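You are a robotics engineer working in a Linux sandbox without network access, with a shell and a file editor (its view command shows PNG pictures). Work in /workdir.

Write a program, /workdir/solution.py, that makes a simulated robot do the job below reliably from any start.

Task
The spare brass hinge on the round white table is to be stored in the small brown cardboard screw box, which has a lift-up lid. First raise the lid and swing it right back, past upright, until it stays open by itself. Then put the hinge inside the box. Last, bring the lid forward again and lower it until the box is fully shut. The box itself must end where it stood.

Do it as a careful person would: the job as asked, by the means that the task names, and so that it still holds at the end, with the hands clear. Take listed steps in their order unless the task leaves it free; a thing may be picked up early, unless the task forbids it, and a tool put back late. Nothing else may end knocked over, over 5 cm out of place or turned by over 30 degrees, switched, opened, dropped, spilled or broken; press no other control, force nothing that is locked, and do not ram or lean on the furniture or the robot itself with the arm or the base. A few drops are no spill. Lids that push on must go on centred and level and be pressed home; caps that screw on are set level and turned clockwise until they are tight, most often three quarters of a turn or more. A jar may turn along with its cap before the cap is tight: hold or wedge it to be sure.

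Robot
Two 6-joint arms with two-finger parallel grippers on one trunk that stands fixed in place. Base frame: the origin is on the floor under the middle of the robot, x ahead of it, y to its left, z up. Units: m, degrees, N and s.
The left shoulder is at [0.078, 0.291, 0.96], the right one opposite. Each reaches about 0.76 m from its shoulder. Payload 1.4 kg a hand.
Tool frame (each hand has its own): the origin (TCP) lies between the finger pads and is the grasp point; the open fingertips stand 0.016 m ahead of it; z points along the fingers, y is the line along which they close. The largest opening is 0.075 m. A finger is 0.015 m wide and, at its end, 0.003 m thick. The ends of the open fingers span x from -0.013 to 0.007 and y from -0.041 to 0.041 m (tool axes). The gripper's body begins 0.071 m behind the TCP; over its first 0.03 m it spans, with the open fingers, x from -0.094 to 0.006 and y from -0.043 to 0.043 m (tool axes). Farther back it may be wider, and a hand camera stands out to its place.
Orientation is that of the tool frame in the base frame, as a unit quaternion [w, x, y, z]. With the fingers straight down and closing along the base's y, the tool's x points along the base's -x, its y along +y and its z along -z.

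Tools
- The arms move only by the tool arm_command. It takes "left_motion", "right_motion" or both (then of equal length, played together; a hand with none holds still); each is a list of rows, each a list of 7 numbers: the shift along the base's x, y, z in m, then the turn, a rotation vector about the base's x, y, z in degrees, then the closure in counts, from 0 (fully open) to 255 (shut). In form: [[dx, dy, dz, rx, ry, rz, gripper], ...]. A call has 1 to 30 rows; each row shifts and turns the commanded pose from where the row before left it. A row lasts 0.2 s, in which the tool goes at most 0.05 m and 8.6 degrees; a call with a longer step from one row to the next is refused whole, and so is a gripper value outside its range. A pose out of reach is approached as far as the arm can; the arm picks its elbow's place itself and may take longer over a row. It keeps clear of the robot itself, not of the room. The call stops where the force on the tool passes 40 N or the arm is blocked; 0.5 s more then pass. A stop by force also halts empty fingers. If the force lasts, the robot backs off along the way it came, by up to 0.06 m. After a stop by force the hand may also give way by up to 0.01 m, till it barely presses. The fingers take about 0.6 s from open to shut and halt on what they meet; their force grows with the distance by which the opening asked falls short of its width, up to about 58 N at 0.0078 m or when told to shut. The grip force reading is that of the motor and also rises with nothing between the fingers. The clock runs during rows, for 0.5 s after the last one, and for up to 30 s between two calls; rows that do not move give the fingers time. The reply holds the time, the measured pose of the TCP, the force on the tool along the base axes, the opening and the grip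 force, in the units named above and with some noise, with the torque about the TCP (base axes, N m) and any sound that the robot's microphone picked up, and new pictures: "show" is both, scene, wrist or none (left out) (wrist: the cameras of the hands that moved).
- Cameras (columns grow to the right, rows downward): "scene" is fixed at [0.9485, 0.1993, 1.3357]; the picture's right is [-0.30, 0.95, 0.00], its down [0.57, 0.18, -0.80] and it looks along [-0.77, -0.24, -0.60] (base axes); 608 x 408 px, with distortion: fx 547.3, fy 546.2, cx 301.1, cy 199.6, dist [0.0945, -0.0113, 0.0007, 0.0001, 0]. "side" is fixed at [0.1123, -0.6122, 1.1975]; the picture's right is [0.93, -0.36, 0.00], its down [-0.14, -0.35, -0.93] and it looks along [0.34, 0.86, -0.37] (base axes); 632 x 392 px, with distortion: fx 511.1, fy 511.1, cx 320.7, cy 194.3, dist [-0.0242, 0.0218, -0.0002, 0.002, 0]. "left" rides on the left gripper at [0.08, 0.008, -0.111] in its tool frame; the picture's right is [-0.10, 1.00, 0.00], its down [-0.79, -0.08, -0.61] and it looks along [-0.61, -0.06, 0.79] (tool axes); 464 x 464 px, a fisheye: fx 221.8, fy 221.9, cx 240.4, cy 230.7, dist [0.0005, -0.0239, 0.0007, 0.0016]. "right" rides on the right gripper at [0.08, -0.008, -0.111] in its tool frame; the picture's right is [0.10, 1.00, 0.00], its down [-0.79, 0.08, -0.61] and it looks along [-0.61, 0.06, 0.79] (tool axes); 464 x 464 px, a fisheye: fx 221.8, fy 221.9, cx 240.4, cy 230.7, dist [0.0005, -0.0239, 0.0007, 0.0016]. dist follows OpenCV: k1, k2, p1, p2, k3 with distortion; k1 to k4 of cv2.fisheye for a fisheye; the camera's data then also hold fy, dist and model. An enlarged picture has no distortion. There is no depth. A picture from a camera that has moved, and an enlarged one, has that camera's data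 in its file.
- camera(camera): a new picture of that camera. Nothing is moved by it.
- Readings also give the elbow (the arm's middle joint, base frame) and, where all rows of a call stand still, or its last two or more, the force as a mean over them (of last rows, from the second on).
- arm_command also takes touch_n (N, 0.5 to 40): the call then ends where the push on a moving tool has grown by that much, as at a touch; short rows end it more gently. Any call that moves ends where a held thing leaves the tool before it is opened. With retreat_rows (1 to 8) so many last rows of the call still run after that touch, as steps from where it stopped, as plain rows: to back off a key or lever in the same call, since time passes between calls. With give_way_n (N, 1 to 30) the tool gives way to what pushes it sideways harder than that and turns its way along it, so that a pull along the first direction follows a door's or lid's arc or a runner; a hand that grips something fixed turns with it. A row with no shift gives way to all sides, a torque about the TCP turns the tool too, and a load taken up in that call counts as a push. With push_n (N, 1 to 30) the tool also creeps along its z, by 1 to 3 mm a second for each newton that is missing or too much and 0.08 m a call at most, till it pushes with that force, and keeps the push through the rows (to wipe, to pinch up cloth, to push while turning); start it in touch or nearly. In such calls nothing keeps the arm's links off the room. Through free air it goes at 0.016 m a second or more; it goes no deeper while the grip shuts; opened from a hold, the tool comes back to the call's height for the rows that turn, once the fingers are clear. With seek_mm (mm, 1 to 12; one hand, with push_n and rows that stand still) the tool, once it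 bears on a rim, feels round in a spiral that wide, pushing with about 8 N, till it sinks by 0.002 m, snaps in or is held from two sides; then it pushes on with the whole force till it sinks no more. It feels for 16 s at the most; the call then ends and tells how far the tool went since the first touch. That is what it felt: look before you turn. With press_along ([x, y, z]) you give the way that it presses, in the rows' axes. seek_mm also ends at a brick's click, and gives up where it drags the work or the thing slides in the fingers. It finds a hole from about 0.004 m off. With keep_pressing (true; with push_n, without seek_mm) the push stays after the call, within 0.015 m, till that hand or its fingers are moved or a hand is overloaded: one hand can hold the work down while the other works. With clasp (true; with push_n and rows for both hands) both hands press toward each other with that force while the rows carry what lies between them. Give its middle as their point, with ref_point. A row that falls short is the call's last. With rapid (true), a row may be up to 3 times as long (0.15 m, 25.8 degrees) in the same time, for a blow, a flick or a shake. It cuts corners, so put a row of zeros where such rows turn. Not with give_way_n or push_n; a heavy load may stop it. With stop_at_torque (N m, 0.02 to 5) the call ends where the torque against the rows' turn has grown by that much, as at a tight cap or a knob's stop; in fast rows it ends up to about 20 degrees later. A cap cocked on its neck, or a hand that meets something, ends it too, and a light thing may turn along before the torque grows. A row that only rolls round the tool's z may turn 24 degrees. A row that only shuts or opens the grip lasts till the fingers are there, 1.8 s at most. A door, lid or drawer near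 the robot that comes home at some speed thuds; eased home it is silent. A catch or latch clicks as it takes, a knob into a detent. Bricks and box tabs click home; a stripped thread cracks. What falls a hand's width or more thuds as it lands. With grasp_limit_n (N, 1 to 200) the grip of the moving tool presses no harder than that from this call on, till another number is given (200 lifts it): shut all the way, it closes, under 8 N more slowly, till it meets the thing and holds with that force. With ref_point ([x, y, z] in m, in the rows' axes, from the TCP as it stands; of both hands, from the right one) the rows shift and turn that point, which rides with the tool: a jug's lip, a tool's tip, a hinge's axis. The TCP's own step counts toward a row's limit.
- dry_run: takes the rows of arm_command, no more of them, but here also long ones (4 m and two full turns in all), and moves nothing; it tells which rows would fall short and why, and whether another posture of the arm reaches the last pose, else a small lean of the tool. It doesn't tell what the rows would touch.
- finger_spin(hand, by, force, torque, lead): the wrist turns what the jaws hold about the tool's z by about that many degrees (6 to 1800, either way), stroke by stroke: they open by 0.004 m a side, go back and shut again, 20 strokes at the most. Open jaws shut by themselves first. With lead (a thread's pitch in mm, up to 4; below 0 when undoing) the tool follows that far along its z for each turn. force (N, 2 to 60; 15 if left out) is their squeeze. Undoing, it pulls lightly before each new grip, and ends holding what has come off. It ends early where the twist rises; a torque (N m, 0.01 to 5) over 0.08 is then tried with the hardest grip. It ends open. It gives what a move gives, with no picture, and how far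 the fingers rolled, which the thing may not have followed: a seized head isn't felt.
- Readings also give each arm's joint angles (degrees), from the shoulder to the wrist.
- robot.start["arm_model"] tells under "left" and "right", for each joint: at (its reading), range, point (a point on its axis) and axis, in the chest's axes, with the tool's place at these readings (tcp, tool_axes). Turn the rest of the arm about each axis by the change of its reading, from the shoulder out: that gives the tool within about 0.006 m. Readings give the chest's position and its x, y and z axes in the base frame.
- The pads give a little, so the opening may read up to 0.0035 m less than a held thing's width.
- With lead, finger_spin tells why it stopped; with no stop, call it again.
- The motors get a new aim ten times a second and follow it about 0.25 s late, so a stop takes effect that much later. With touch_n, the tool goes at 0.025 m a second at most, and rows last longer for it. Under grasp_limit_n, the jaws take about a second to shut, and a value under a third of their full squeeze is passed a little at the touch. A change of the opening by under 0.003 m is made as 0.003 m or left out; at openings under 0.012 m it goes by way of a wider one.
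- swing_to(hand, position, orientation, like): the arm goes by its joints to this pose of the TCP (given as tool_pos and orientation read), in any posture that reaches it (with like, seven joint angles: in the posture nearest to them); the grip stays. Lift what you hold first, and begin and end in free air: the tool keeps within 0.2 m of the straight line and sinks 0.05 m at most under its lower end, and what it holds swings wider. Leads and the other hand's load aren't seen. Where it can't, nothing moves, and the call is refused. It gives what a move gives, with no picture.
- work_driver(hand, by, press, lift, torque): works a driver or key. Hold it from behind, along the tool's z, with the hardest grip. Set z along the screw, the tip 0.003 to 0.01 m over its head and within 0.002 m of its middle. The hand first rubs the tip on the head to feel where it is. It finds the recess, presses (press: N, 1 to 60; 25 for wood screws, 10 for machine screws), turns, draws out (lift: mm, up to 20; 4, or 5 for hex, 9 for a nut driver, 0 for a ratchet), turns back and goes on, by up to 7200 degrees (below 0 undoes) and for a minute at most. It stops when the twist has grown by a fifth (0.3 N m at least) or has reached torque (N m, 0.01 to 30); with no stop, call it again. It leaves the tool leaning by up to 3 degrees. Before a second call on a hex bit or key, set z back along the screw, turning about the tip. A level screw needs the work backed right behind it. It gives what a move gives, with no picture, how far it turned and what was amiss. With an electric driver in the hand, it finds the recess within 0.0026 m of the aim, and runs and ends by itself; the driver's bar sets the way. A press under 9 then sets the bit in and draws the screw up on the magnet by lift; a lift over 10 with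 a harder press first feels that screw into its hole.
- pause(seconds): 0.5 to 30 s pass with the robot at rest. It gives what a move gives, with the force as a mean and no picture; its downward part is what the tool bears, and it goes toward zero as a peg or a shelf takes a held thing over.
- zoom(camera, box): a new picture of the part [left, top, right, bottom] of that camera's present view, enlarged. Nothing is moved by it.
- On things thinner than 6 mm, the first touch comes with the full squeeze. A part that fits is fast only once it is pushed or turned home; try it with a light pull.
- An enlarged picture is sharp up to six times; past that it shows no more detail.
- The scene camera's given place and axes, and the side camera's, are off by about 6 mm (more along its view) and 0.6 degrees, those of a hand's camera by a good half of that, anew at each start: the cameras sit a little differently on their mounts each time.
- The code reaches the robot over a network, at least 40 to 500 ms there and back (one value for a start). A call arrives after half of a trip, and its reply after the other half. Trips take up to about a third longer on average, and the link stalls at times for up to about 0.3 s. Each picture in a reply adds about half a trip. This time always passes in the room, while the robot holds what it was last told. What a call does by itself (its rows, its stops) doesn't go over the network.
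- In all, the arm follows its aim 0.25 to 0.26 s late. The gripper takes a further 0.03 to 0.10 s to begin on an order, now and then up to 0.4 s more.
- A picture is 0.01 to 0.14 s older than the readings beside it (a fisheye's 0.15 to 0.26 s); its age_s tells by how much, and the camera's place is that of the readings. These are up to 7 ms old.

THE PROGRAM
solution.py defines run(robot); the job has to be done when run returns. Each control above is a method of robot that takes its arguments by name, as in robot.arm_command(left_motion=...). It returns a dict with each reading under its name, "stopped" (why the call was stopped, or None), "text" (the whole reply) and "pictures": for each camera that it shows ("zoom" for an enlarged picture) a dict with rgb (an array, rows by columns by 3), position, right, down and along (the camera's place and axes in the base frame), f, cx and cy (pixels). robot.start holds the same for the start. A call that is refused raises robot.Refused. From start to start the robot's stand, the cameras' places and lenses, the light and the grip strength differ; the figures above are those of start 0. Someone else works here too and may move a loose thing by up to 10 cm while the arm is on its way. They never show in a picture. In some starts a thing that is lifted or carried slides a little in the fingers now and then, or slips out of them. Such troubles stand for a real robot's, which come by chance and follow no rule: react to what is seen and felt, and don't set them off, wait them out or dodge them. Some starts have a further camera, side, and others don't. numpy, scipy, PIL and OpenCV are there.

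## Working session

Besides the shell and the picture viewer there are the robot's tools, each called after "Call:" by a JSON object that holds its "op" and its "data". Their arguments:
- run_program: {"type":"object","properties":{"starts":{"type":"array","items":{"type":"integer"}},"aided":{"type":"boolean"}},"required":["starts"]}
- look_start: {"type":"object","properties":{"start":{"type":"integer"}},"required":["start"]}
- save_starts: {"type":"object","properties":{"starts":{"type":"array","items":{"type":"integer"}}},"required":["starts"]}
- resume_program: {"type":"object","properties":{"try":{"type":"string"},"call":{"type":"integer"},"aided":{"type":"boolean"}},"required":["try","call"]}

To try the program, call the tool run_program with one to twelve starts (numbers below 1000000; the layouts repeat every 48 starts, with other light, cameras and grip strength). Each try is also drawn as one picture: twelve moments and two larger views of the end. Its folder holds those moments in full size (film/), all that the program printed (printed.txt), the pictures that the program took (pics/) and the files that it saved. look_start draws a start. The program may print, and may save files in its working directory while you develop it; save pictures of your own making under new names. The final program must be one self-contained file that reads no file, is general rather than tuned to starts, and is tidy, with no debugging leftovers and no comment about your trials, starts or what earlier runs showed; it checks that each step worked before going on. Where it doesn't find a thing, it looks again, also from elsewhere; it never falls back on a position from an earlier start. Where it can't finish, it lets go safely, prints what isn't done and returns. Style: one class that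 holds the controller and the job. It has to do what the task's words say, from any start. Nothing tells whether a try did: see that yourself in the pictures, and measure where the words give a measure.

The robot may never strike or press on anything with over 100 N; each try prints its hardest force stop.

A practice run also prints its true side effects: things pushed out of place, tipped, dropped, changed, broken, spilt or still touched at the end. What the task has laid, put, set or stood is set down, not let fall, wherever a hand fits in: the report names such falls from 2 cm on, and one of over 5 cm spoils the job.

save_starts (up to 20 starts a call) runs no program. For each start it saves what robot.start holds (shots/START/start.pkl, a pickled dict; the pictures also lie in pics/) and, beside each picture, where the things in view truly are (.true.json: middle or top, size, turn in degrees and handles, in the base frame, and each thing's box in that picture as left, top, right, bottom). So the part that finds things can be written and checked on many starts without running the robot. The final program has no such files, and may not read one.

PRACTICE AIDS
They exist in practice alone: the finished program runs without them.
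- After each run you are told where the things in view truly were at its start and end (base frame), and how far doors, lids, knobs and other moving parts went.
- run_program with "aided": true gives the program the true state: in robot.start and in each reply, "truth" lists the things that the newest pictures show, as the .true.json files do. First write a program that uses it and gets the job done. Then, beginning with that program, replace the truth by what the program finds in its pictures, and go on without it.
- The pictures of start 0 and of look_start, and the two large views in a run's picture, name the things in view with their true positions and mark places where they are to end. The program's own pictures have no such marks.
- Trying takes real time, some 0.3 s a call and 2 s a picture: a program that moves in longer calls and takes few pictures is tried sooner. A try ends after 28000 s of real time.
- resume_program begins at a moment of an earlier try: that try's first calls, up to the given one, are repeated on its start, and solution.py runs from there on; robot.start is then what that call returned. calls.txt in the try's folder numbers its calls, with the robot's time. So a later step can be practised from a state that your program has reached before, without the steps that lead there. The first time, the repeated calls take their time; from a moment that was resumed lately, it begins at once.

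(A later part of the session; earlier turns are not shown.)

Call:
{"op": "run_program", "data": {"starts": [5144,7008,7009,7010,7011,7012,7016,7020,7025,7030,7035,7050]}}

```text
start 5144: the program ran to its end; ended at 185 s after 136 calls; force stops 0; side effects: none; picture: runs/067_start5144/film.png
truly, at the start (base frame, m): screw box lid middle [0.458, 0.069, 0.771], turned to -0.0 degrees (shut 0.0, open 150.0); hinge middle [0.52, -0.076, 0.723], turned 90.0 degrees; brown screw box middle [0.46, 0.07, 0.745], turned 120.0 degrees; screw box flap middle [0.496, 0.091, 0.77], turned to 4.0 degrees (shut 90.0, open 0.0)
truly, at the end (base frame, m): screw box lid middle [0.458, 0.065, 0.771], turned to -0.0 degrees (shut 0.0, open 150.0); hinge middle [0.449, 0.059, 0.735], turned -148.0 degrees; brown screw box middle [0.46, 0.066, 0.745], turned 122.0 degrees; corner block middle [0.13, -0.645, 0.822], turned 98.0 degrees; long rail middle [0.565, -0.531, 0.83], turned 180.0 degrees; short rail middle [0.41, -0.65, 0.81], turned -179.0 degrees; long rail middle [0.58, -0.528, 0.81], turned -180.0 degrees; screw box flap middle [0.496, 0.088, 0.771], turned to 1.4 degrees (shut 90.0, open 0.0); corner block middle [0.055, -0.65, 0.822], turned 85.0 degrees
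truly, parts that move: screw box lid turns from 0 (shut) to 150 (open) degrees: -0 at the start, -0 to 148.2 on the way, -0 at the end; screw box flap turns from 90 (shut) to 0 (open) degrees: 4 at the start, 1 to 4 on the way, 1.4 at the end
The hinge is in the shut box.

start 7008: the program ran to its end; ended at 178 s after 135 calls; force stops 0; side effects: none; picture: runs/067_start7008/film.png
truly, at the start (base frame, m): screw box lid middle [0.458, 0.069, 0.771], turned to -0.0 degrees (shut 0.0, open 150.0); hinge middle [0.52, -0.076, 0.723], turned 90.0 degrees; brown screw box middle [0.46, 0.07, 0.745], turned 120.0 degrees; screw box flap middle [0.496, 0.091, 0.77], turned to 4.0 degrees (shut 90.0, open 0.0)
truly, at the end (base frame, m): screw box lid middle [0.458, 0.064, 0.771], turned to -0.0 degrees (shut 0.0, open 150.0); hinge middle [0.448, 0.06, 0.735], turned -149.0 degrees; brown screw box middle [0.46, 0.065, 0.745], turned 121.0 degrees; corner block middle [0.13, -0.645, 0.822], turned 98.0 degrees; short rail middle [0.41, -0.65, 0.81], turned -179.0 degrees; long rail middle [0.565, -0.531, 0.83], turned 180.0 degrees; long rail middle [0.58, -0.528, 0.81], turned -180.0 degrees; corner block middle [0.055, -0.65, 0.822], turned 85.0 degrees; screw box flap middle [0.495, 0.087, 0.771], turned to 1.4 degrees (shut 90.0, open 0.0)
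truly, parts that move: screw box lid turns from 0 (shut) to 150 (open) degrees: -0 at the start, -0 to 145.8 on the way, -0 at the end; screw box flap turns from 90 (shut) to 0 (open) degrees: 4 at the start, 0.1 to 4 on the way, 1.4 at the end
The hinge is in the shut box.

start 7009: the program ran to its end; ended at 223 s after 154 calls; force stops 0; side effects: none; picture: runs/067_start7009/film.png
truly, at the start (base frame, m): screw box lid middle [0.372, -0.204, 0.771], turned to -0.0 degrees (shut 0.0, open 150.0); hinge middle [0.314, -0.351, 0.723], turned 45.0 degrees; brown screw box middle [0.375, -0.205, 0.745], turned 75.0 degrees; screw box flap middle [0.415, -0.216, 0.77], turned to 4.0 degrees (shut 90.0, open 0.0); long rail middle [0.024, -0.704, 0.83], turned 135.0 degrees; long rail middle [0.037, -0.713, 0.81], turned 135.0 degrees
truly, at the end (base frame, m): screw box lid middle [0.368, -0.207, 0.771], turned to -0.0 degrees (shut 0.0, open 150.0); hinge middle [0.358, -0.204, 0.735], turned 167.0 degrees; brown screw box middle [0.371, -0.207, 0.745], turned 77.0 degrees; screw box flap middle [0.411, -0.216, 0.771], turned to 2.1 degrees (shut 90.0, open 0.0)
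truly, parts that move: screw box lid turns from 0 (shut) to 150 (open) degrees: -0 at the start, -0 to 143.7 on the way, -0 at the end; screw box flap turns from 90 (shut) to 0 (open) degrees: 4 at the start, 1.9 to 4 on the way, 2.1 at the end
Setback: the hinge no longer lay where it had been seen.
The hinge is in the shut box.

start 7010: the program ran to its end; ended at 173 s after 138 calls; force stops 0; side effects: none; picture: runs/067_start7010/film.png
truly, at the start (base frame, m): screw box lid middle [0.358, 0.019, 0.771], turned to -0.0 degrees (shut 0.0, open 150.0); hinge middle [0.42, -0.126, 0.723], turned 90.0 degrees; brown screw box middle [0.36, 0.02, 0.745], turned 120.0 degrees; screw box flap middle [0.396, 0.041, 0.77], turned to 4.0 degrees (shut 90.0, open 0.0); mud kitchen frame middle [0.676, 0.221, 0.72], turned 121.0 degrees
truly, at the end (base frame, m): screw box lid middle [0.357, 0.019, 0.771], turned to -0.0 degrees (shut 0.0, open 150.0); hinge middle [0.347, 0.014, 0.735], turned -150.0 degrees; brown screw box middle [0.359, 0.02, 0.745], turned 120.0 degrees; long rail middle [0.465, -0.581, 0.83], turned 180.0 degrees; long rail middle [0.48, -0.578, 0.81], turned -180.0 degrees; screw box flap middle [0.394, 0.041, 0.771], turned to 1.4 degrees (shut 90.0, open 0.0); short rail middle [0.31, -0.7, 0.81], turned -179.0 degrees
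truly, parts that move: screw box lid turns from 0 (shut) to 150 (open) degrees: -0 at the start, -0 to 148.9 on the way, -0 at the end; screw box flap turns from 90 (shut) to 0 (open) degrees: 4 at the start, 0.4 to 4 on the way, 1.4 at the end
The hinge is in the shut box.

start 7011: the program ran to its end; ended at 214 s after 139 calls; force stops 0; side effects: none; picture: runs/067_start7011/film.png
truly, at the start (base frame, m): screw box lid middle [0.408, 0.069, 0.771], turned to -0.0 degrees (shut 0.0, open 150.0); hinge middle [0.47, -0.076, 0.723], turned 90.0 degrees; brown screw box middle [0.41, 0.07, 0.745], turned 120.0 degrees; screw box flap middle [0.446, 0.091, 0.77], turned to 4.0 degrees (shut 90.0, open 0.0)
truly, at the end (base frame, m): screw box lid middle [0.409, 0.064, 0.771], turned to -0.0 degrees (shut 0.0, open 150.0); hinge middle [0.401, 0.058, 0.735], turned -148.0 degrees; brown screw box middle [0.411, 0.065, 0.745], turned 122.0 degrees; long rail middle [0.515, -0.531, 0.83], turned 180.0 degrees; long rail middle [0.53, -0.528, 0.81], turned -180.0 degrees; short rail middle [0.36, -0.65, 0.81], turned -179.0 degrees; screw box flap middle [0.446, 0.088, 0.771], turned to 1.4 degrees (shut 90.0, open 0.0); corner block middle [0.08, -0.645, 0.822], turned 98.0 degrees
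truly, parts that move: screw box lid turns from 0 (shut) to 150 (open) degrees: -0 at the start, -0 to 146.9 on the way, -0 at the end; screw box flap turns from 90 (shut) to 0 (open) degrees: 4 at the start, 0.3 to 4 on the way, 1.4 at the end
The hinge is in the shut box.

start 7012: the program ran to its end; ended at 214 s after 141 calls; force stops 0; side effects: none; picture: runs/067_start7012/film.png
truly, at the start (base frame, m): screw box lid middle [0.458, 0.069, 0.771], turned to -0.0 degrees (shut 0.0, open 150.0); hinge middle [0.52, -0.076, 0.723], turned 90.0 degrees; brown screw box middle [0.46, 0.07, 0.745], turned 120.0 degrees; screw box flap middle [0.496, 0.091, 0.77], turned to 4.0 degrees (shut 90.0, open 0.0)
truly, at the end (base frame, m): screw box lid middle [0.456, 0.064, 0.771], turned to -0.0 degrees (shut 0.0, open 150.0); hinge middle [0.447, 0.058, 0.735], turned -147.0 degrees; brown screw box middle [0.458, 0.065, 0.745], turned 123.0 degrees; corner block middle [0.13, -0.645, 0.822], turned 98.0 degrees; short rail middle [0.41, -0.65, 0.81], turned -179.0 degrees; long rail middle [0.565, -0.531, 0.83], turned 180.0 degrees; long rail middle [0.58, -0.528, 0.81], turned -180.0 degrees; screw box flap middle [0.493, 0.087, 0.771], turned to 1.4 degrees (shut 90.0, open 0.0); corner block middle [0.055, -0.65, 0.822], turned 85.0 degrees
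truly, parts that move: screw box lid turns from 0 (shut) to 150 (open) degrees: -0 at the start, -0 to 148.4 on the way, -0 at the end; screw box flap turns from 90 (shut) to 0 (open) degrees: 4 at the start, 0.8 to 4 on the way, 1.4 at the end
The hinge is in the shut box.

start 7016: the program ran to its end; ended at 204 s after 142 calls; force stops 0; side effects: none; picture: runs/067_start7016/film.png
truly, at the start (base frame, m): screw box lid middle [0.458, 0.069, 0.771], turned to -0.0 degrees (shut 0.0, open 150.0); hinge middle [0.52, -0.076, 0.723], turned 90.0 degrees; brown screw box middle [0.46, 0.07, 0.745], turned 120.0 degrees; screw box flap middle [0.496, 0.091, 0.77], turned to 4.0 degrees (shut 90.0, open 0.0)
truly, at the end (base frame, m): screw box lid middle [0.457, 0.064, 0.771], turned to -0.0 degrees (shut 0.0, open 150.0); hinge middle [0.447, 0.059, 0.735], turned -148.0 degrees; brown screw box middle [0.459, 0.065, 0.745], turned 122.0 degrees; corner block middle [0.13, -0.645, 0.822], turned 98.0 degrees; long rail middle [0.565, -0.531, 0.83], turned 180.0 degrees; short rail middle [0.41, -0.65, 0.81], turned -179.0 degrees; long rail middle [0.58, -0.528, 0.81], turned -180.0 degrees; screw box flap middle [0.494, 0.087, 0.771], turned to 1.4 degrees (shut 90.0, open 0.0); corner block middle [0.055, -0.65, 0.822], turned 85.0 degrees
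truly, parts that move: screw box lid turns from 0 (shut) to 150 (open) degrees: -0 at the start, -0 to 148.5 on the way, -0 at the end; screw box flap turns from 90 (shut) to 0 (open) degrees: 4 at the start, 0.4 to 4 on the way, 1.4 at the end
The hinge is in the shut box.

start 7020: the program ran to its end; ended at 186 s after 138 calls; force stops 0; side effects: none; picture: runs/067_start7020/film.png
truly, at the start (base frame, m): screw box lid middle [0.458, 0.069, 0.771], turned to -0.0 degrees (shut 0.0, open 150.0); hinge middle [0.52, -0.076, 0.723], turned 90.0 degrees; brown screw box middle [0.46, 0.07, 0.745], turned 120.0 degrees; screw box flap middle [0.496, 0.091, 0.77], turned to 4.0 degrees (shut 90.0, open 0.0)
truly, at the end (base frame, m): screw box lid middle [0.459, 0.063, 0.771], turned to -0.0 degrees (shut 0.0, open 150.0); hinge middle [0.449, 0.057, 0.735], turned -148.0 degrees; brown screw box middle [0.461, 0.064, 0.745], turned 122.0 degrees; corner block middle [0.13, -0.645, 0.822], turned 98.0 degrees; short rail middle [0.41, -0.65, 0.81], turned -179.0 degrees; long rail middle [0.565, -0.531, 0.83], turned 180.0 degrees; long rail middle [0.58, -0.528, 0.81], turned -180.0 degrees; corner block middle [0.055, -0.65, 0.822], turned 85.0 degrees; screw box flap middle [0.496, 0.086, 0.771], turned to 2.0 degrees (shut 90.0, open 0.0)
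truly, parts that move: screw box lid turns from 0 (shut) to 150 (open) degrees: -0 at the start, -0 to 148.6 on the way, -0 at the end; screw box flap turns from 90 (shut) to 0 (open) degrees: 4 at the start, 1.7 to 4 on the way, 2 at the end
The hinge is in the shut box.

start 7025: the program ran to its end; ended at 173 s after 135 calls; force stops 0; side effects: none; picture: runs/067_start7025/film.png
truly, at the start (base frame, m): screw box lid middle [0.372, -0.204, 0.771], turned to -0.0 degrees (shut 0.0, open 150.0); hinge middle [0.314, -0.351, 0.723], turned 45.0 degrees; brown screw box middle [0.375, -0.205, 0.745], turned 75.0 degrees; screw box flap middle [0.415, -0.216, 0.77], turned to 4.0 degrees (shut 90.0, open 0.0); long rail middle [0.024, -0.704, 0.83], turned 135.0 degrees
truly, at the end (base frame, m): screw box lid middle [0.371, -0.205, 0.771], turned to -0.0 degrees (shut 0.0, open 150.0); hinge middle [0.359, -0.204, 0.735], turned 167.0 degrees; brown screw box middle [0.373, -0.205, 0.745], turned 77.0 degrees; screw box flap middle [0.414, -0.215, 0.771], turned to 1.5 degrees (shut 90.0, open 0.0)
truly, parts that move: screw box lid turns from 0 (shut) to 150 (open) degrees: -0 at the start, -0 to 142.5 on the way, -0 at the end; screw box flap turns from 90 (shut) to 0 (open) degrees: 4 at the start, 1.2 to 4 on the way, 1.5 at the end
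The hinge is in the shut box.

start 7030: the program ran to its end; ended at 182 s after 135 calls; force stops 0; side effects: none; picture: runs/067_start7030/film.png
truly, at the start (base frame, m): screw box lid middle [0.358, 0.019, 0.771], turned to -0.0 degrees (shut 0.0, open 150.0); hinge middle [0.42, -0.126, 0.723], turned 90.0 degrees; brown screw box middle [0.36, 0.02, 0.745], turned 120.0 degrees; screw box flap middle [0.396, 0.041, 0.77], turned to 4.0 degrees (shut 90.0, open 0.0)
truly, at the end (base frame, m): screw box lid middle [0.355, 0.021, 0.771], turned to -0.0 degrees (shut 0.0, open 150.0); hinge middle [0.346, 0.014, 0.735], turned -152.0 degrees; brown screw box middle [0.357, 0.022, 0.745], turned 118.0 degrees; long rail middle [0.465, -0.581, 0.83], turned 180.0 degrees; long rail middle [0.48, -0.578, 0.81], turned -180.0 degrees; screw box flap middle [0.393, 0.041, 0.771], turned to 1.4 degrees (shut 90.0, open 0.0); short rail middle [0.31, -0.7, 0.81], turned -179.0 degrees
truly, parts that move: screw box lid turns from 0 (shut) to 150 (open) degrees: -0 at the start, -0 to 148.7 on the way, -0 at the end; screw box flap turns from 90 (shut) to 0 (open) degrees: 4 at the start, 0 to 4 on the way, 1.4 at the end
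The hinge is in the shut box.

start 7035: the program ran to its end; ended at 263 s after 178 calls; force stops 0; side effects: none; picture: runs/067_start7035/film.png
truly, at the start (base frame, m): screw box lid middle [0.372, -0.204, 0.771], turned to -0.0 degrees (shut 0.0, open 150.0); hinge middle [0.314, -0.351, 0.723], turned 45.0 degrees; brown screw box middle [0.375, -0.205, 0.745], turned 75.0 degrees; screw box flap middle [0.415, -0.216, 0.77], turned to 4.0 degrees (shut 90.0, open 0.0)
truly, at the end (base frame, m): screw box lid middle [0.372, -0.201, 0.771], turned to -0.0 degrees (shut 0.0, open 150.0); hinge middle [0.361, -0.198, 0.735], turned 164.0 degrees; brown screw box middle [0.374, -0.201, 0.745], turned 74.0 degrees; screw box flap middle [0.414, -0.213, 0.771], turned to 2.3 degrees (shut 90.0, open 0.0); wood screw middle [0.352, -0.224, 0.727], turned 74.0 degrees; wood screw middle [0.371, -0.228, 0.727], turned 75.0 degrees; wood screw middle [0.39, -0.236, 0.727], turned 73.0 degrees
truly, parts that move: screw box lid turns from 0 (shut) to 150 (open) degrees: -0 at the start, -0 to 146.6 on the way, -0 at the end; screw box flap turns from 90 (shut) to 0 (open) degrees: 4 at the start, 2.1 to 4 on the way, 2.3 at the end
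Setback: a pose is beyond the reach of the left arm.
Setback: the lid stood at -1 degrees.
The hinge is in the shut box.

start 7050: the program ran to its end; ended at 251 s after 179 calls; force stops 0; side effects: none; picture: runs/067_start7050/film.png
truly, at the start (base frame, m): screw box lid middle [0.408, 0.069, 0.771], turned to -0.0 degrees (shut 0.0, open 150.0); hinge middle [0.47, -0.076, 0.723], turned 90.0 degrees; brown screw box middle [0.41, 0.07, 0.745], turned 120.0 degrees; screw box flap middle [0.446, 0.091, 0.77], turned to 4.0 degrees (shut 90.0, open 0.0)
truly, at the end (base frame, m): screw box lid middle [0.406, 0.064, 0.771], turned to -0.0 degrees (shut 0.0, open 150.0); hinge middle [0.397, 0.059, 0.735], turned -146.0 degrees; brown screw box middle [0.408, 0.066, 0.745], turned 124.0 degrees; long rail middle [0.515, -0.531, 0.83], turned 180.0 degrees; long rail middle [0.53, -0.528, 0.81], turned -180.0 degrees; short rail middle [0.36, -0.65, 0.81], turned -179.0 degrees; screw box flap middle [0.442, 0.089, 0.771], turned to 1.4 degrees (shut 90.0, open 0.0); corner block middle [0.08, -0.645, 0.822], turned 98.0 degrees
truly, parts that move: screw box lid turns from 0 (shut) to 150 (open) degrees: -0 at the start, -0 to 149.4 on the way, -0 at the end; screw box flap turns from 90 (shut) to 0 (open) degrees: 4 at the start, 0.7 to 4 on the way, 1.4 at the end
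Setback: the right arm stopped: stopped in row 5 (right hand): the held thing left the tool; the commanded pose is now the measured one.
The hinge is in the shut box.
```

View /workdir/runs/067_start7035/film.png

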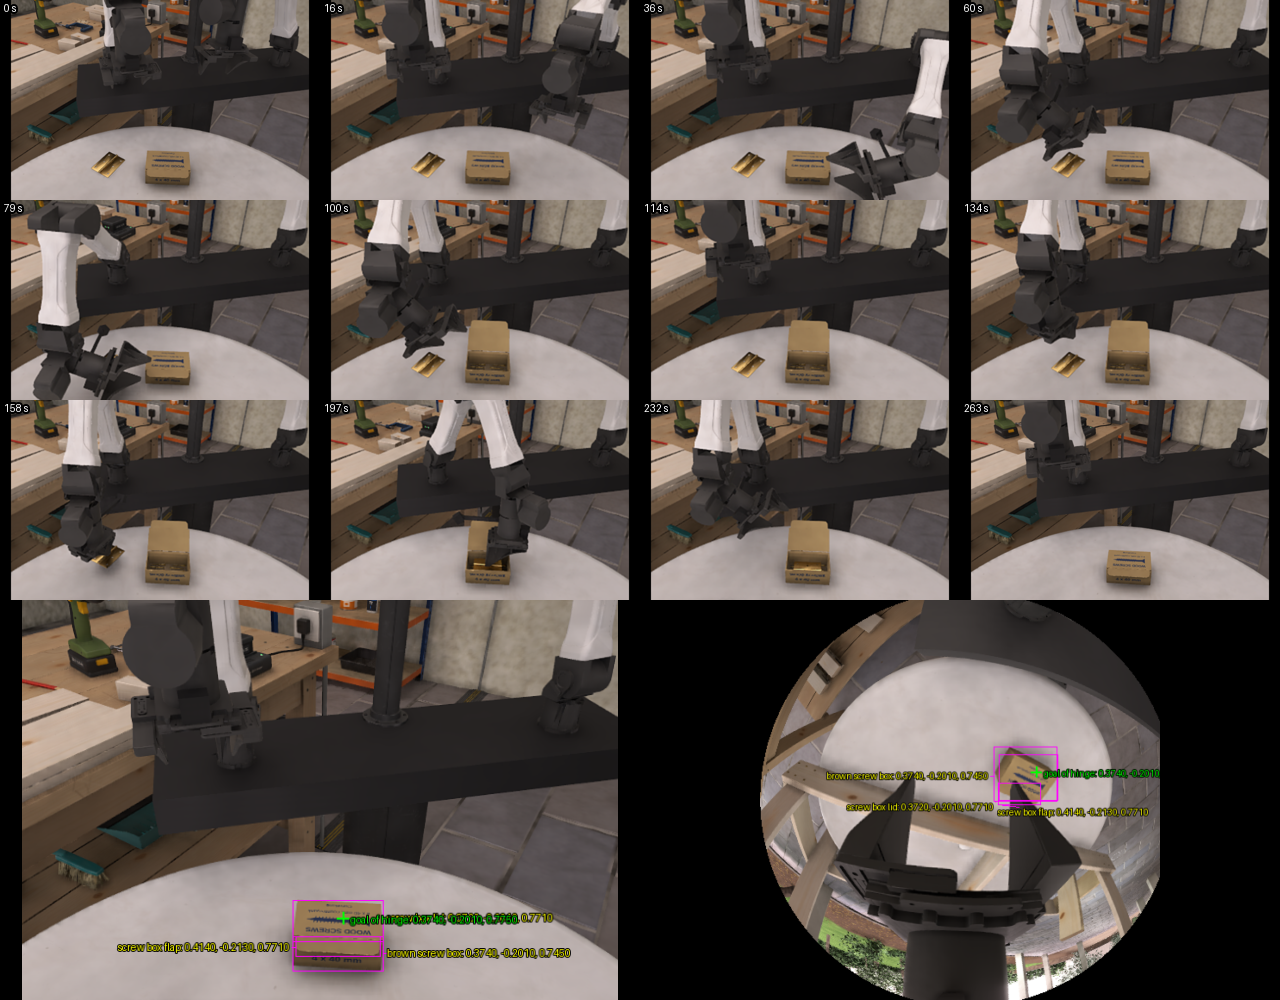

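Call:
{"op": "run_program", "data": {"starts": [9025,9029,9033,9037,9041,9045,9048,9051,9026,9031,9036,9070]}}

```text
start 9025: the program ran to its end; ended at 214 s after 128 calls; force stops 0; side effects: none; picture: runs/068_start9025/film.png
truly, at the start (base frame, m): screw box lid middle [0.372, -0.204, 0.771], turned to -0.0 degrees (shut 0.0, open 150.0); hinge middle [0.314, -0.351, 0.723], turned 45.0 degrees; brown screw box middle [0.375, -0.205, 0.745], turned 75.0 degrees; screw box flap middle [0.415, -0.216, 0.77], turned to 4.0 degrees (shut 90.0, open 0.0)
truly, at the end (base frame, m): screw box lid middle [0.369, -0.205, 0.771], turned to -0.0 degrees (shut 0.0, open 150.0); hinge middle [0.359, -0.203, 0.735], turned 168.0 degrees; brown screw box middle [0.372, -0.206, 0.745], turned 77.0 degrees; screw box flap middle [0.412, -0.215, 0.771], turned to 1.7 degrees (shut 90.0, open 0.0)
truly, parts that move: screw box lid turns from 0 (shut) to 150 (open) degrees: -0 at the start, -0 to 142.6 on the way, -0 at the end; screw box flap turns from 90 (shut) to 0 (open) degrees: 4 at the start, 1.3 to 4 on the way, 1.7 at the end
The hinge is in the shut box.

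start 9029: the program ran to its end; ended at 181 s after 132 calls; force stops 0; side effects: none; picture: runs/068_start9029/film.png
truly, at the start (base frame, m): screw box lid middle [0.372, -0.204, 0.771], turned to -0.0 degrees (shut 0.0, open 150.0); hinge middle [0.314, -0.351, 0.723], turned 45.0 degrees; brown screw box middle [0.375, -0.205, 0.745], turned 75.0 degrees; screw box flap middle [0.415, -0.216, 0.77], turned to 4.0 degrees (shut 90.0, open 0.0)
truly, at the end (base frame, m): screw box lid middle [0.37, -0.205, 0.771], turned to -0.0 degrees (shut 0.0, open 150.0); hinge middle [0.359, -0.203, 0.735], turned 167.0 degrees; brown screw box middle [0.373, -0.206, 0.745], turned 77.0 degrees; screw box flap middle [0.413, -0.215, 0.771], turned to 1.5 degrees (shut 90.0, open 0.0)
truly, parts that move: screw box lid turns from 0 (shut) to 150 (open) degrees: -0 at the start, -0 to 142.1 on the way, -0 at the end; screw box flap turns from 90 (shut) to 0 (open) degrees: 4 at the start, 0.5 to 4 on the way, 1.5 at the end
The hinge is in the shut box.

start 9033: the program ran to its end; ended at 186 s after 151 calls; force stops 0; side effects: none; picture: runs/068_start9033/film.png
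truly, at the start (base frame, m): screw box lid middle [0.372, -0.204, 0.771], turned to -0.0 degrees (shut 0.0, open 150.0); hinge middle [0.314, -0.351, 0.723], turned 45.0 degrees; brown screw box middle [0.375, -0.205, 0.745], turned 75.0 degrees; screw box flap middle [0.415, -0.216, 0.77], turned to 4.0 degrees (shut 90.0, open 0.0); long rail middle [0.024, -0.704, 0.83], turned 135.0 degrees; long rail middle [0.037, -0.713, 0.81], turned 135.0 degrees
truly, at the end (base frame, m): screw box lid middle [0.372, -0.206, 0.771], turned to -0.0 degrees (shut 0.0, open 150.0); hinge middle [0.36, -0.203, 0.735], turned 167.0 degrees; brown screw box middle [0.374, -0.206, 0.745], turned 76.0 degrees; screw box flap middle [0.414, -0.216, 0.771], turned to 1.9 degrees (shut 90.0, open 0.0); wood screw middle [0.353, -0.23, 0.727], turned 77.0 degrees; wood screw middle [0.372, -0.233, 0.727], turned 77.0 degrees; wood screw middle [0.343, -0.226, 0.726], turned -105.0 degrees; wood screw middle [0.362, -0.233, 0.726], turned -105.0 degrees; wood screw middle [0.391, -0.24, 0.727], turned 76.0 degrees; wood screw middle [0.382, -0.234, 0.726], turned -105.0 degrees
truly, parts that move: screw box lid turns from 0 (shut) to 150 (open) degrees: -0 at the start, -0 to 144.3 on the way, -0 at the end; screw box flap turns from 90 (shut) to 0 (open) degrees: 4 at the start, 1.7 to 4 on the way, 1.9 at the end
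The hinge is in the shut box.

start 9037: the program ran to its end; ended at 190 s after 144 calls; force stops 0; side effects: none; picture: runs/068_start9037/film.png
truly, at the start (base frame, m): screw box lid middle [0.372, -0.204, 0.771], turned to -0.0 degrees (shut 0.0, open 150.0); hinge middle [0.314, -0.351, 0.723], turned 45.0 degrees; brown screw box middle [0.375, -0.205, 0.745], turned 75.0 degrees; screw box flap middle [0.415, -0.216, 0.77], turned to 4.0 degrees (shut 90.0, open 0.0); mud kitchen frame middle [0.74, -0.287, 0.72], turned 76.0 degrees
truly, at the end (base frame, m): screw box lid middle [0.368, -0.205, 0.771], turned to -0.0 degrees (shut 0.0, open 150.0); hinge middle [0.358, -0.203, 0.735], turned 167.0 degrees; brown screw box middle [0.37, -0.206, 0.745], turned 77.0 degrees; screw box flap middle [0.411, -0.215, 0.77], turned to 2.7 degrees (shut 90.0, open 0.0)
truly, parts that move: screw box lid turns from 0 (shut) to 150 (open) degrees: -0 at the start, -0 to 142.9 on the way, -0 at the end; screw box flap turns from 90 (shut) to 0 (open) degrees: 4 at the start, 2.5 to 4 on the way, 2.7 at the end
The hinge is in the shut box.

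start 9041: the program ran to its end; ended at 212 s after 159 calls; force stops 0; side effects: none; picture: runs/068_start9041/film.png
truly, at the start (base frame, m): screw box lid middle [0.372, -0.204, 0.771], turned to -0.0 degrees (shut 0.0, open 150.0); hinge middle [0.314, -0.351, 0.723], turned 45.0 degrees; brown screw box middle [0.375, -0.205, 0.745], turned 75.0 degrees; screw box flap middle [0.415, -0.216, 0.77], turned to 4.0 degrees (shut 90.0, open 0.0)
truly, at the end (base frame, m): screw box lid middle [0.369, -0.205, 0.771], turned to -0.0 degrees (shut 0.0, open 150.0); hinge middle [0.358, -0.204, 0.735], turned 166.0 degrees; brown screw box middle [0.372, -0.206, 0.745], turned 77.0 degrees; screw box flap middle [0.412, -0.215, 0.771], turned to 1.4 degrees (shut 90.0, open 0.0)
truly, parts that move: screw box lid turns from 0 (shut) to 150 (open) degrees: -0 at the start, -0 to 141.3 on the way, -0 at the end; screw box flap turns from 90 (shut) to 0 (open) degrees: 4 at the start, 1 to 4 on the way, 1.4 at the end
Setback: the hinge no longer lay where it had been seen.
The hinge is in the shut box.

start 9045: the program ran to its end; ended at 240 s after 148 calls; force stops 0; side effects: none; picture: runs/068_start9045/film.png
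truly, at the start (base frame, m): screw box lid middle [0.372, -0.204, 0.771], turned to -0.0 degrees (shut 0.0, open 150.0); hinge middle [0.314, -0.351, 0.723], turned 45.0 degrees; brown screw box middle [0.375, -0.205, 0.745], turned 75.0 degrees; screw box flap middle [0.415, -0.216, 0.77], turned to 4.0 degrees (shut 90.0, open 0.0)
truly, at the end (base frame, m): screw box lid middle [0.37, -0.202, 0.771], turned to -0.0 degrees (shut 0.0, open 150.0); hinge middle [0.355, -0.218, 0.743], turned 167.0 degrees; brown screw box middle [0.373, -0.203, 0.745], turned 77.0 degrees; screw box flap middle [0.413, -0.212, 0.771], turned to 2.0 degrees (shut 90.0, open 0.0)
truly, parts that move: screw box lid turns from 0 (shut) to 150 (open) degrees: -0 at the start, -0 to 144.9 on the way, -0 at the end; screw box flap turns from 90 (shut) to 0 (open) degrees: 4 at the start, 1.8 to 4 on the way, 2 at the end
Setback: the right arm stopped: stopped in row 10 (right hand): the held thing left the tool; the commanded pose is now the measured one.
The hinge is in the shut box.

start 9048: the program ran to its end; ended at 208 s after 142 calls; force stops 0; side effects: none; picture: runs/068_start9048/film.png
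truly, at the start (base frame, m): screw box lid middle [0.372, -0.204, 0.771], turned to -0.0 degrees (shut 0.0, open 150.0); hinge middle [0.314, -0.351, 0.723], turned 45.0 degrees; brown screw box middle [0.375, -0.205, 0.745], turned 75.0 degrees; screw box flap middle [0.415, -0.216, 0.77], turned to 4.0 degrees (shut 90.0, open 0.0); long rail middle [0.024, -0.704, 0.83], turned 135.0 degrees; long rail middle [0.037, -0.713, 0.81], turned 135.0 degrees
truly, at the end (base frame, m): screw box lid middle [0.369, -0.205, 0.771], turned to -0.0 degrees (shut 0.0, open 150.0); hinge middle [0.359, -0.204, 0.735], turned 167.0 degrees; brown screw box middle [0.372, -0.205, 0.745], turned 77.0 degrees; screw box flap middle [0.412, -0.214, 0.771], turned to 1.5 degrees (shut 90.0, open 0.0); wood screw middle [0.373, -0.178, 0.727], turned -104.0 degrees; wood screw middle [0.392, -0.183, 0.727], turned -102.0 degrees
truly, parts that move: screw box lid turns from 0 (shut) to 150 (open) degrees: -0 at the start, -0 to 142.5 on the way, -0 at the end; screw box flap turns from 90 (shut) to 0 (open) degrees: 4 at the start, 1.2 to 4 on the way, 1.5 at the end
The hinge is in the shut box.

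start 9051: the program ran to its end; ended at 466 s after 475 calls; force stops 0; side effects: none; picture: runs/068_start9051/film.png
truly, at the start (base frame, m): screw box lid middle [0.372, -0.204, 0.771], turned to -0.0 degrees (shut 0.0, open 150.0); hinge middle [0.314, -0.351, 0.723], turned 45.0 degrees; brown screw box middle [0.375, -0.205, 0.745], turned 75.0 degrees; screw box flap middle [0.415, -0.216, 0.77], turned to 4.0 degrees (shut 90.0, open 0.0)
truly, at the end (base frame, m): screw box lid middle [0.354, -0.21, 0.771], turned to -0.0 degrees (shut 0.0, open 150.0); hinge middle [0.344, -0.209, 0.735], turned 175.0 degrees; brown screw box middle [0.356, -0.21, 0.745], turned 85.0 degrees; screw box flap middle [0.398, -0.214, 0.771], turned to 1.4 degrees (shut 90.0, open 0.0)
truly, parts that move: screw box lid turns from 0 (shut) to 150 (open) degrees: -0 at the start, -0 to 143.5 on the way, -0 at the end; screw box flap turns from 90 (shut) to 0 (open) degrees: 4 at the start, 0.9 to 4.1 on the way, 1.4 at the end
Setback: a pose is beyond the reach of the left arm.
Setback: the lid stood at -1 degrees.
Setback: the hinge no longer lay where it had been seen.
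Setback: the right arm stopped: out of reach.
Setback: the right arm stopped: out of reach.
Setback: the hinge could not be grasped where it lay, and was slid to a clear spot.
Setback: the wall of the box was out of reach.
Setback: the wall of the box was out of reach.
Setback: the wall of the box was out of reach.
Setback: the wall of the box was out of reach.
Setback: the wall of the box was out of reach.
Setback: the wall of the box was out of reach.
Setback: the wall of the box was out of reach.
Setback: the wall of the box was out of reach.
Setback: the wall of the box was out of reach.
Setback: the wall of the box was out of reach.
Setback: the wall of the box was out of reach.
Setback: the wall of the box was out of reach.
Setback: the wall of the box was out of reach.
Setback: the wall of the box was out of reach.
Setback: the wall of the box was out of reach.
Not done: leaving the box where it stood

start 9026: the program ran to its end; ended at 229 s after 146 calls; force stops 0; side effects: none; picture: runs/068_start9026/film.png
truly, at the start (base frame, m): screw box lid middle [0.358, 0.019, 0.771], turned to -0.0 degrees (shut 0.0, open 150.0); hinge middle [0.42, -0.126, 0.723], turned 90.0 degrees; brown screw box middle [0.36, 0.02, 0.745], turned 120.0 degrees; screw box flap middle [0.396, 0.041, 0.77], turned to 4.0 degrees (shut 90.0, open 0.0)
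truly, at the end (base frame, m): screw box lid middle [0.357, 0.018, 0.771], turned to -0.0 degrees (shut 0.0, open 150.0); hinge middle [0.348, 0.013, 0.735], turned -150.0 degrees; brown screw box middle [0.359, 0.02, 0.745], turned 120.0 degrees; long rail middle [0.465, -0.581, 0.83], turned 180.0 degrees; long rail middle [0.48, -0.578, 0.81], turned -180.0 degrees; short rail middle [0.31, -0.7, 0.81], turned -179.0 degrees; screw box flap middle [0.395, 0.04, 0.771], turned to 2.1 degrees (shut 90.0, open 0.0)
truly, parts that move: screw box lid turns from 0 (shut) to 150 (open) degrees: -0 at the start, -0 to 150 on the way, -0 at the end; screw box flap turns from 90 (shut) to 0 (open) degrees: 4 at the start, 1.7 to 4 on the way, 2.1 at the end
Setback: a pose is beyond the reach of the right arm.
The hinge is in the shut box.

start 9031: the program ran to its end; ended at 183 s after 141 calls; force stops 0; side effects: none; picture: runs/068_start9031/film.png
truly, at the start (base frame, m): screw box lid middle [0.408, 0.069, 0.771], turned to -0.0 degrees (shut 0.0, open 150.0); hinge middle [0.47, -0.076, 0.723], turned 90.0 degrees; brown screw box middle [0.41, 0.07, 0.745], turned 120.0 degrees; screw box flap middle [0.446, 0.091, 0.77], turned to 4.0 degrees (shut 90.0, open 0.0)
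truly, at the end (base frame, m): screw box lid middle [0.41, 0.061, 0.771], turned to -0.0 degrees (shut 0.0, open 150.0); hinge middle [0.402, 0.054, 0.735], turned -147.0 degrees; brown screw box middle [0.412, 0.063, 0.745], turned 123.0 degrees; long rail middle [0.515, -0.531, 0.83], turned 180.0 degrees; long rail middle [0.53, -0.528, 0.81], turned -180.0 degrees; short rail middle [0.36, -0.65, 0.81], turned -179.0 degrees; screw box flap middle [0.446, 0.085, 0.771], turned to 1.4 degrees (shut 90.0, open 0.0); corner block middle [0.08, -0.645, 0.822], turned 98.0 degrees; corner block middle [0.005, -0.65, 0.822], turned 85.0 degrees
truly, parts that move: screw box lid turns from 0 (shut) to 150 (open) degrees: -0 at the start, -0 to 147.1 on the way, -0 at the end; screw box flap turns from 90 (shut) to 0 (open) degrees: 4 at the start, 0 to 4 on the way, 1.4 at the end
The hinge is in the shut box.

start 9036: the program ran to its end; ended at 203 s after 136 calls; force stops 0; side effects: none; picture: runs/068_start9036/film.png
truly, at the start (base frame, m): screw box lid middle [0.458, 0.069, 0.771], turned to -0.0 degrees (shut 0.0, open 150.0); hinge middle [0.52, -0.076, 0.723], turned 90.0 degrees; brown screw box middle [0.46, 0.07, 0.745], turned 120.0 degrees; screw box flap middle [0.496, 0.091, 0.77], turned to 4.0 degrees (shut 90.0, open 0.0)
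truly, at the end (base frame, m): screw box lid middle [0.459, 0.065, 0.771], turned to -0.0 degrees (shut 0.0, open 150.0); hinge middle [0.448, 0.06, 0.735], turned -147.0 degrees; brown screw box middle [0.461, 0.067, 0.745], turned 123.0 degrees; corner block middle [0.13, -0.645, 0.822], turned 98.0 degrees; short rail middle [0.41, -0.65, 0.81], turned -179.0 degrees; long rail middle [0.565, -0.531, 0.83], turned 180.0 degrees; long rail middle [0.58, -0.528, 0.81], turned -180.0 degrees; screw box flap middle [0.495, 0.089, 0.771], turned to 1.4 degrees (shut 90.0, open 0.0); corner block middle [0.055, -0.65, 0.822], turned 85.0 degrees
truly, parts that move: screw box lid turns from 0 (shut) to 150 (open) degrees: -0 at the start, -0 to 150 on the way, -0 at the end; screw box flap turns from 90 (shut) to 0 (open) degrees: 4 at the start, 0.9 to 4 on the way, 1.4 at the end
The hinge is in the shut box.

start 9070: the program ran to its end; ended at 279 s after 205 calls; force stops 0; side effects: none; picture: runs/068_start9070/film.png
truly, at the start (base frame, m): screw box lid middle [0.408, 0.069, 0.771], turned to -0.0 degrees (shut 0.0, open 150.0); hinge middle [0.47, -0.076, 0.723], turned 90.0 degrees; brown screw box middle [0.41, 0.07, 0.745], turned 120.0 degrees; screw box flap middle [0.446, 0.091, 0.77], turned to 4.0 degrees (shut 90.0, open 0.0)
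truly, at the end (base frame, m): screw box lid middle [0.408, 0.067, 0.771], turned to -0.0 degrees (shut 0.0, open 150.0); hinge middle [0.4, 0.06, 0.735], turned -149.0 degrees; brown screw box middle [0.41, 0.069, 0.745], turned 122.0 degrees; long rail middle [0.515, -0.531, 0.83], turned 180.0 degrees; long rail middle [0.53, -0.528, 0.81], turned -180.0 degrees; short rail middle [0.36, -0.65, 0.81], turned -179.0 degrees; screw box flap middle [0.445, 0.091, 0.771], turned to 1.4 degrees (shut 90.0, open 0.0); corner block middle [0.08, -0.645, 0.822], turned 98.0 degrees; corner block middle [0.005, -0.65, 0.822], turned 85.0 degrees
truly, parts that move: screw box lid turns from 0 (shut) to 150 (open) degrees: -0 at the start, -0 to 148.7 on the way, -0 at the end; screw box flap turns from 90 (shut) to 0 (open) degrees: 4 at the start, 0.8 to 4 on the way, 1.4 at the end
Setback: the hinge no longer lay where it had been seen.
Setback: the right arm stopped: stopped in row 2 (right hand): the held thing left the tool; the commanded pose is now the measured one.
The hinge is in the shut box.
```

View /workdir/runs/068_start9051/film.png

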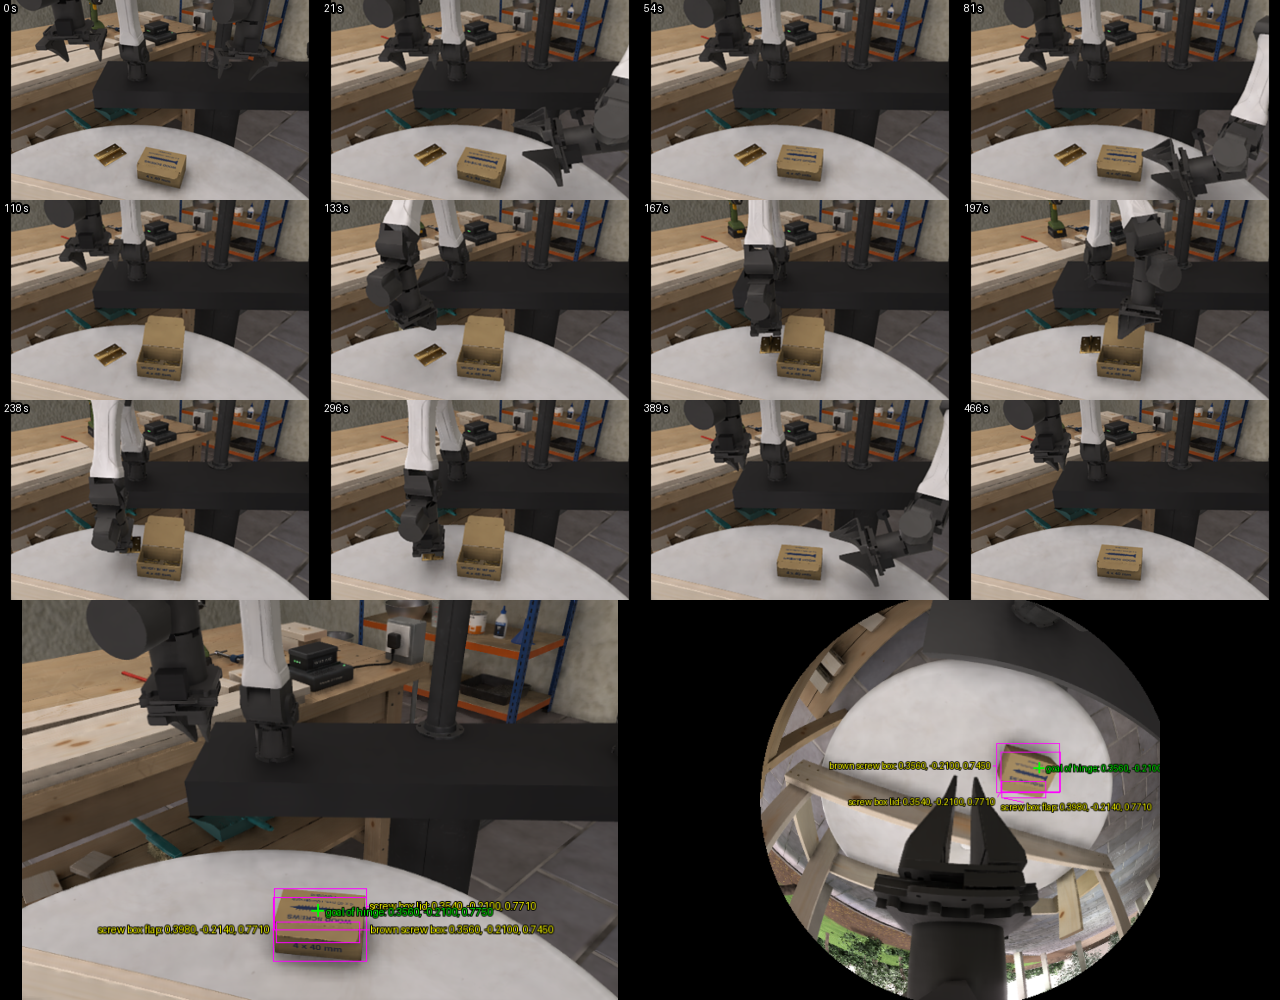

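```bash
cd /workdir; cat dev/sol.py dev/dbg.py > solution.py; awk '{printf "%s:%s:%s ", $1,$2,substr($4,1,3)} END{print ""}' runs/068_start9051/calls.txt | cut -c1-4200
```

```text
1:1.1:pau 2:1.3:cam 3:1.5:zoo 4:2.0:zoo 5:2.5:zoo 6:3.1:zoo 7:3.6:zoo 8:4.1:zoo 9:7.9:arm 10:9.3:arm 11:9.7:dry 12:13.5:arm 13:14.7:pau 14:14.8:zoo 15:16.2:arm 16:17.4:pau 17:17.5:zoo 18:21.3:arm 19:22.4:pau 20:22.6:zoo 21:24.4:arm 22:25.6:pau 23:25.7:zoo 24:27.8:arm 25:28.8:arm 26:30.1:arm 27:31.2:pau 28:31.4:zoo 29:32.8:arm 30:34.1:arm 31:36.1:arm 32:42.9:arm 33:45.5:arm 34:48.2:arm 35:49.3:pau 36:54.0:arm 37:55.1:pau 38:55.3:zoo 39:55.8:dry 40:60.7:arm 41:61.9:pau 42:62.0:zoo 43:63.4:pau 44:68.2:arm 45:69.4:pau 46:69.6:zoo 47:70.0:dry 48:74.9:arm 49:76.1:pau 50:76.2:zoo 51:77.9:arm 52:79.0:pau 53:79.2:zoo 54:81.2:arm 55:82.3:pau 56:82.5:zoo 57:83.9:arm 58:86.0:arm 59:92.7:arm 60:95.3:arm 61:97.8:arm 62:100.9:arm 63:102.2:pau 64:102.3:zoo 65:103.7:pau 66:108.6:arm 67:109.8:pau 68:109.9:zoo 69:111.2:pau 70:112.4:pau 71:112.5:zoo 72:112.9:cam 73:113.1:zoo 74:113.6:zoo 75:114.2:zoo 76:114.7:zoo 77:115.2:zoo 78:115.8:dry 79:117.9:arm 80:119.1:pau 81:119.2:zoo 82:124.4:arm 83:125.5:pau 84:125.7:zoo 85:126.0:zoo 86:132.6:arm 87:133.7:pau 88:133.9:zoo 89:135.9:arm 90:137.1:pau 91:137.2:zoo 92:138.5:pau 93:140.8:arm 94:142.2:arm 95:144.7:arm 96:145.8:pau 97:146.0:zoo 98:147.3:pau 99:148.5:pau 100:148.7:zoo 101:149.0:cam 102:149.3:zoo 103:149.8:zoo 104:150.2:zoo 105:150.8:zoo 106:151.3:zoo 107:151.9:dry 108:152.1:dry 109:152.3:dry 110:152.5:dry 111:152.7:dry 112:157.5:arm 113:158.7:pau 114:158.8:zoo 115:159.1:zoo 116:163.3:arm 117:164.5:pau 118:164.6:zoo 119:166.7:arm 120:167.8:pau 121:167.9:zoo 122:169.6:arm 123:170.8:pau 124:170.9:zoo 125:172.2:arm 126:173.2:arm 127:174.3:arm 128:175.1:arm 129:176.3:pau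 130:178.6:arm 131:180.6:arm 132:182.7:arm 133:183.8:pau 134:184.0:zoo 135:185.3:pau 136:186.5:pau 137:186.6:zoo 138:187.0:cam 139:187.2:zoo 140:187.8:zoo 141:188.2:zoo 142:188.7:zoo 143:189.3:zoo 144:189.9:dry 145:190.1:dry 146:190.3:dry 147:190.5:dry 148:190.7:dry 149:195.6:arm 150:196.7:pau 151:196.9:zoo 152:197.2:zoo 153:201.4:arm 154:202.5:pau 155:202.7:zoo 156:204.7:arm 157:205.9:pau 158:206.1:zoo 159:207.9:arm 160:209.1:pau 161:209.2:zoo 162:210.5:arm 163:211.6:arm 164:212.6:arm 165:213.5:arm 166:214.6:pau 167:216.9:arm 168:218.9:arm 169:221.0:arm 170:222.2:pau 171:222.3:zoo 172:223.7:pau 173:224.8:pau 174:224.9:zoo 175:225.3:cam 176:225.6:zoo 177:226.2:zoo 178:226.7:zoo 179:227.2:zoo 180:227.8:zoo 181:228.6:dry 182:230.6:arm 183:232.3:arm 184:233.4:pau 185:233.6:zoo 186:235.2:arm 187:236.4:pau 188:236.6:zoo 189:237.8:arm 190:238.9:arm 191:239.9:arm 192:241.0:arm 193:242.0:arm 194:243.1:arm 195:244.2:arm 196:245.2:arm 197:246.3:arm 198:247.4:arm 199:248.4:arm 200:255.1:arm 201:256.0:arm 202:257.1:pau 203:259.4:arm 204:260.8:arm 205:262.9:arm 206:264.1:pau 207:264.2:zoo 208:265.6:pau 209:266.7:pau 210:266.8:zoo 211:267.2:cam 212:267.4:zoo 213:267.9:zoo 214:268.4:zoo 215:268.9:zoo 216:269.4:zoo 217:270.0:dry 218:274.7:arm 219:275.9:pau 220:276.0:zoo 221:276.3:zoo 222:280.1:arm 223:281.2:pau 224:281.4:zoo 225:283.4:arm 226:284.6:pau 227:284.7:zoo 228:286.4:arm 229:287.5:pau 230:287.6:zoo 231:288.9:arm 232:290.0:arm 233:291.0:arm 234:292.1:arm 235:293.1:arm 236:294.2:arm 237:295.2:arm 238:296.3:arm 239:297.4:arm 240:298.4:arm 241:300.5:arm 242:302.6:arm 243:303.7:pau 244:303.9:zoo 245:307.7:arm 246:308.9:pau 247:309.1:zoo 248:312.7:arm 249:313.9:pau 250:314.0:zoo 251:315.5:arm 252:316.6:pau 253:316.8:zoo 254:318.0:arm 255:319.1:arm 256:320.1:arm 257:321.2:arm 258:322.2:arm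 259:323.3:arm 260:324.4:arm 261:325.4:arm 262:326.5:arm 263:327.5:arm 264:328.6:arm 265:329.6:arm 266:330.7:arm 267:331.8:arm 268:332.8:arm 269:333.9:arm 270:334.9:arm 271:336.0:arm 272:337.1:arm 273:338.1:arm 274:339.2:arm 275:340.2:arm 276:341.3:arm 277:342.3:arm 278:344.2:arm 279:346.5:arm 280:348.3:arm 281:349.8:arm 282:350.9:pau 283:351.1:zoo 284:351.4:zoo 285:352.6:pau 286:354.9:arm 287:359.0:arm 288:360.1:pau 289:360.3:zoo 290:360.8:dry 291:365.3:arm 292:366.4:pau 293:366.6:zoo 294:368.2:arm 295:369.4:pau 296:369.5:zoo 297:371.5:arm 298:372.7:pau 299:372.8:zoo 300:374.3:arm 301:376.4:arm 302:383.1:arm 303:386.5:arm 304:389.0:arm 305:392.1:arm 306:393.2:pau 307:393.4:zoo 308:394.7:pau 309:396.0:arm 310:400.9:arm 311:402.1:pau 312:402.2:zoo 313:402.9:dr
```

Call:
{"op": "run_program", "data": {"starts": [9051], "aided": true}}

```text
start 9051: the program ran to its end; ended at 343 s after 381 calls; force stops 0; side effects: none; picture: runs/069_start9051/film.png
truly, at the start (base frame, m): screw box lid middle [0.372, -0.204, 0.771], turned to -0.0 degrees (shut 0.0, open 150.0); hinge middle [0.314, -0.351, 0.723], turned 45.0 degrees; brown screw box middle [0.375, -0.205, 0.745], turned 75.0 degrees; screw box flap middle [0.415, -0.216, 0.77], turned to 4.0 degrees (shut 90.0, open 0.0)
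truly, at the end (base frame, m): screw box lid middle [0.314, -0.192, 0.789], turned to 146.4 degrees (shut 0.0, open 150.0); hinge middle [0.36, -0.209, 0.735], turned 159.0 degrees; brown screw box middle [0.372, -0.214, 0.745], turned 69.0 degrees; screw box flap middle [0.28, -0.179, 0.814], turned to 2.0 degrees (shut 90.0, open 0.0); wood screw middle [0.347, -0.235, 0.727], turned 70.0 degrees; wood screw middle [0.338, -0.23, 0.726], turned -112.0 degrees; wood screw middle [0.367, -0.184, 0.726], turned 69.0 degrees; wood screw middle [0.359, -0.178, 0.727], turned -110.0 degrees
truly, parts that move: screw box lid turns from 0 (shut) to 150 (open) degrees: -0 at the start, -0 to 146.4 on the way, 146.4 at the end; screw box flap turns from 90 (shut) to 0 (open) degrees: 4 at the start, 1.9 to 4.1 on the way, 2 at the end
STROKE left (70, 68) 26
Setback: a pose is beyond the reach of the left arm.
STROKE right (70, 68) 18
Setback: the lid stood at -1 degrees.
STROKE right (70, 68) 18
LID 147.0
STROKE right (62, 50) 19
Setback: the right arm stopped: out of reach.
STROKE right (62, 50) 19
Setback: the right arm stopped: out of reach.
STROKE right (62, 50) 19
Setback: the right arm stopped: out of reach.
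STROKE right (62, 50) 19
Setback: the right arm stopped: out of reach.
STROKE right (62, 50) 19
Setback: the right arm stopped: out of reach.
STROKE right (62, 50) 19
Setback: the right arm stopped: out of reach.
STROKE right (62, 50) 19
Setback: the right arm stopped: out of reach.
STROKE right (62, 50) 19
Setback: the right arm stopped: out of reach.
STROKE right (62, 50) 19
Setback: the right arm stopped: out of reach.
STROKE right (62, 50) 19
Setback: the right arm stopped: out of reach.
STROKE right (62, 50) 19
Setback: the right arm stopped: out of reach.
STROKE right (62, 50) 19
Setback: the right arm stopped: out of reach.
STROKE right (62, 50) 19
Setback: the right arm stopped: out of reach.
STROKE right (62, 50) 19
Setback: the right arm stopped: out of reach.
STROKE right (62, 50) 19
Setback: the right arm stopped: out of reach.
Not done: shutting the lid, leaving the box where it stood
```

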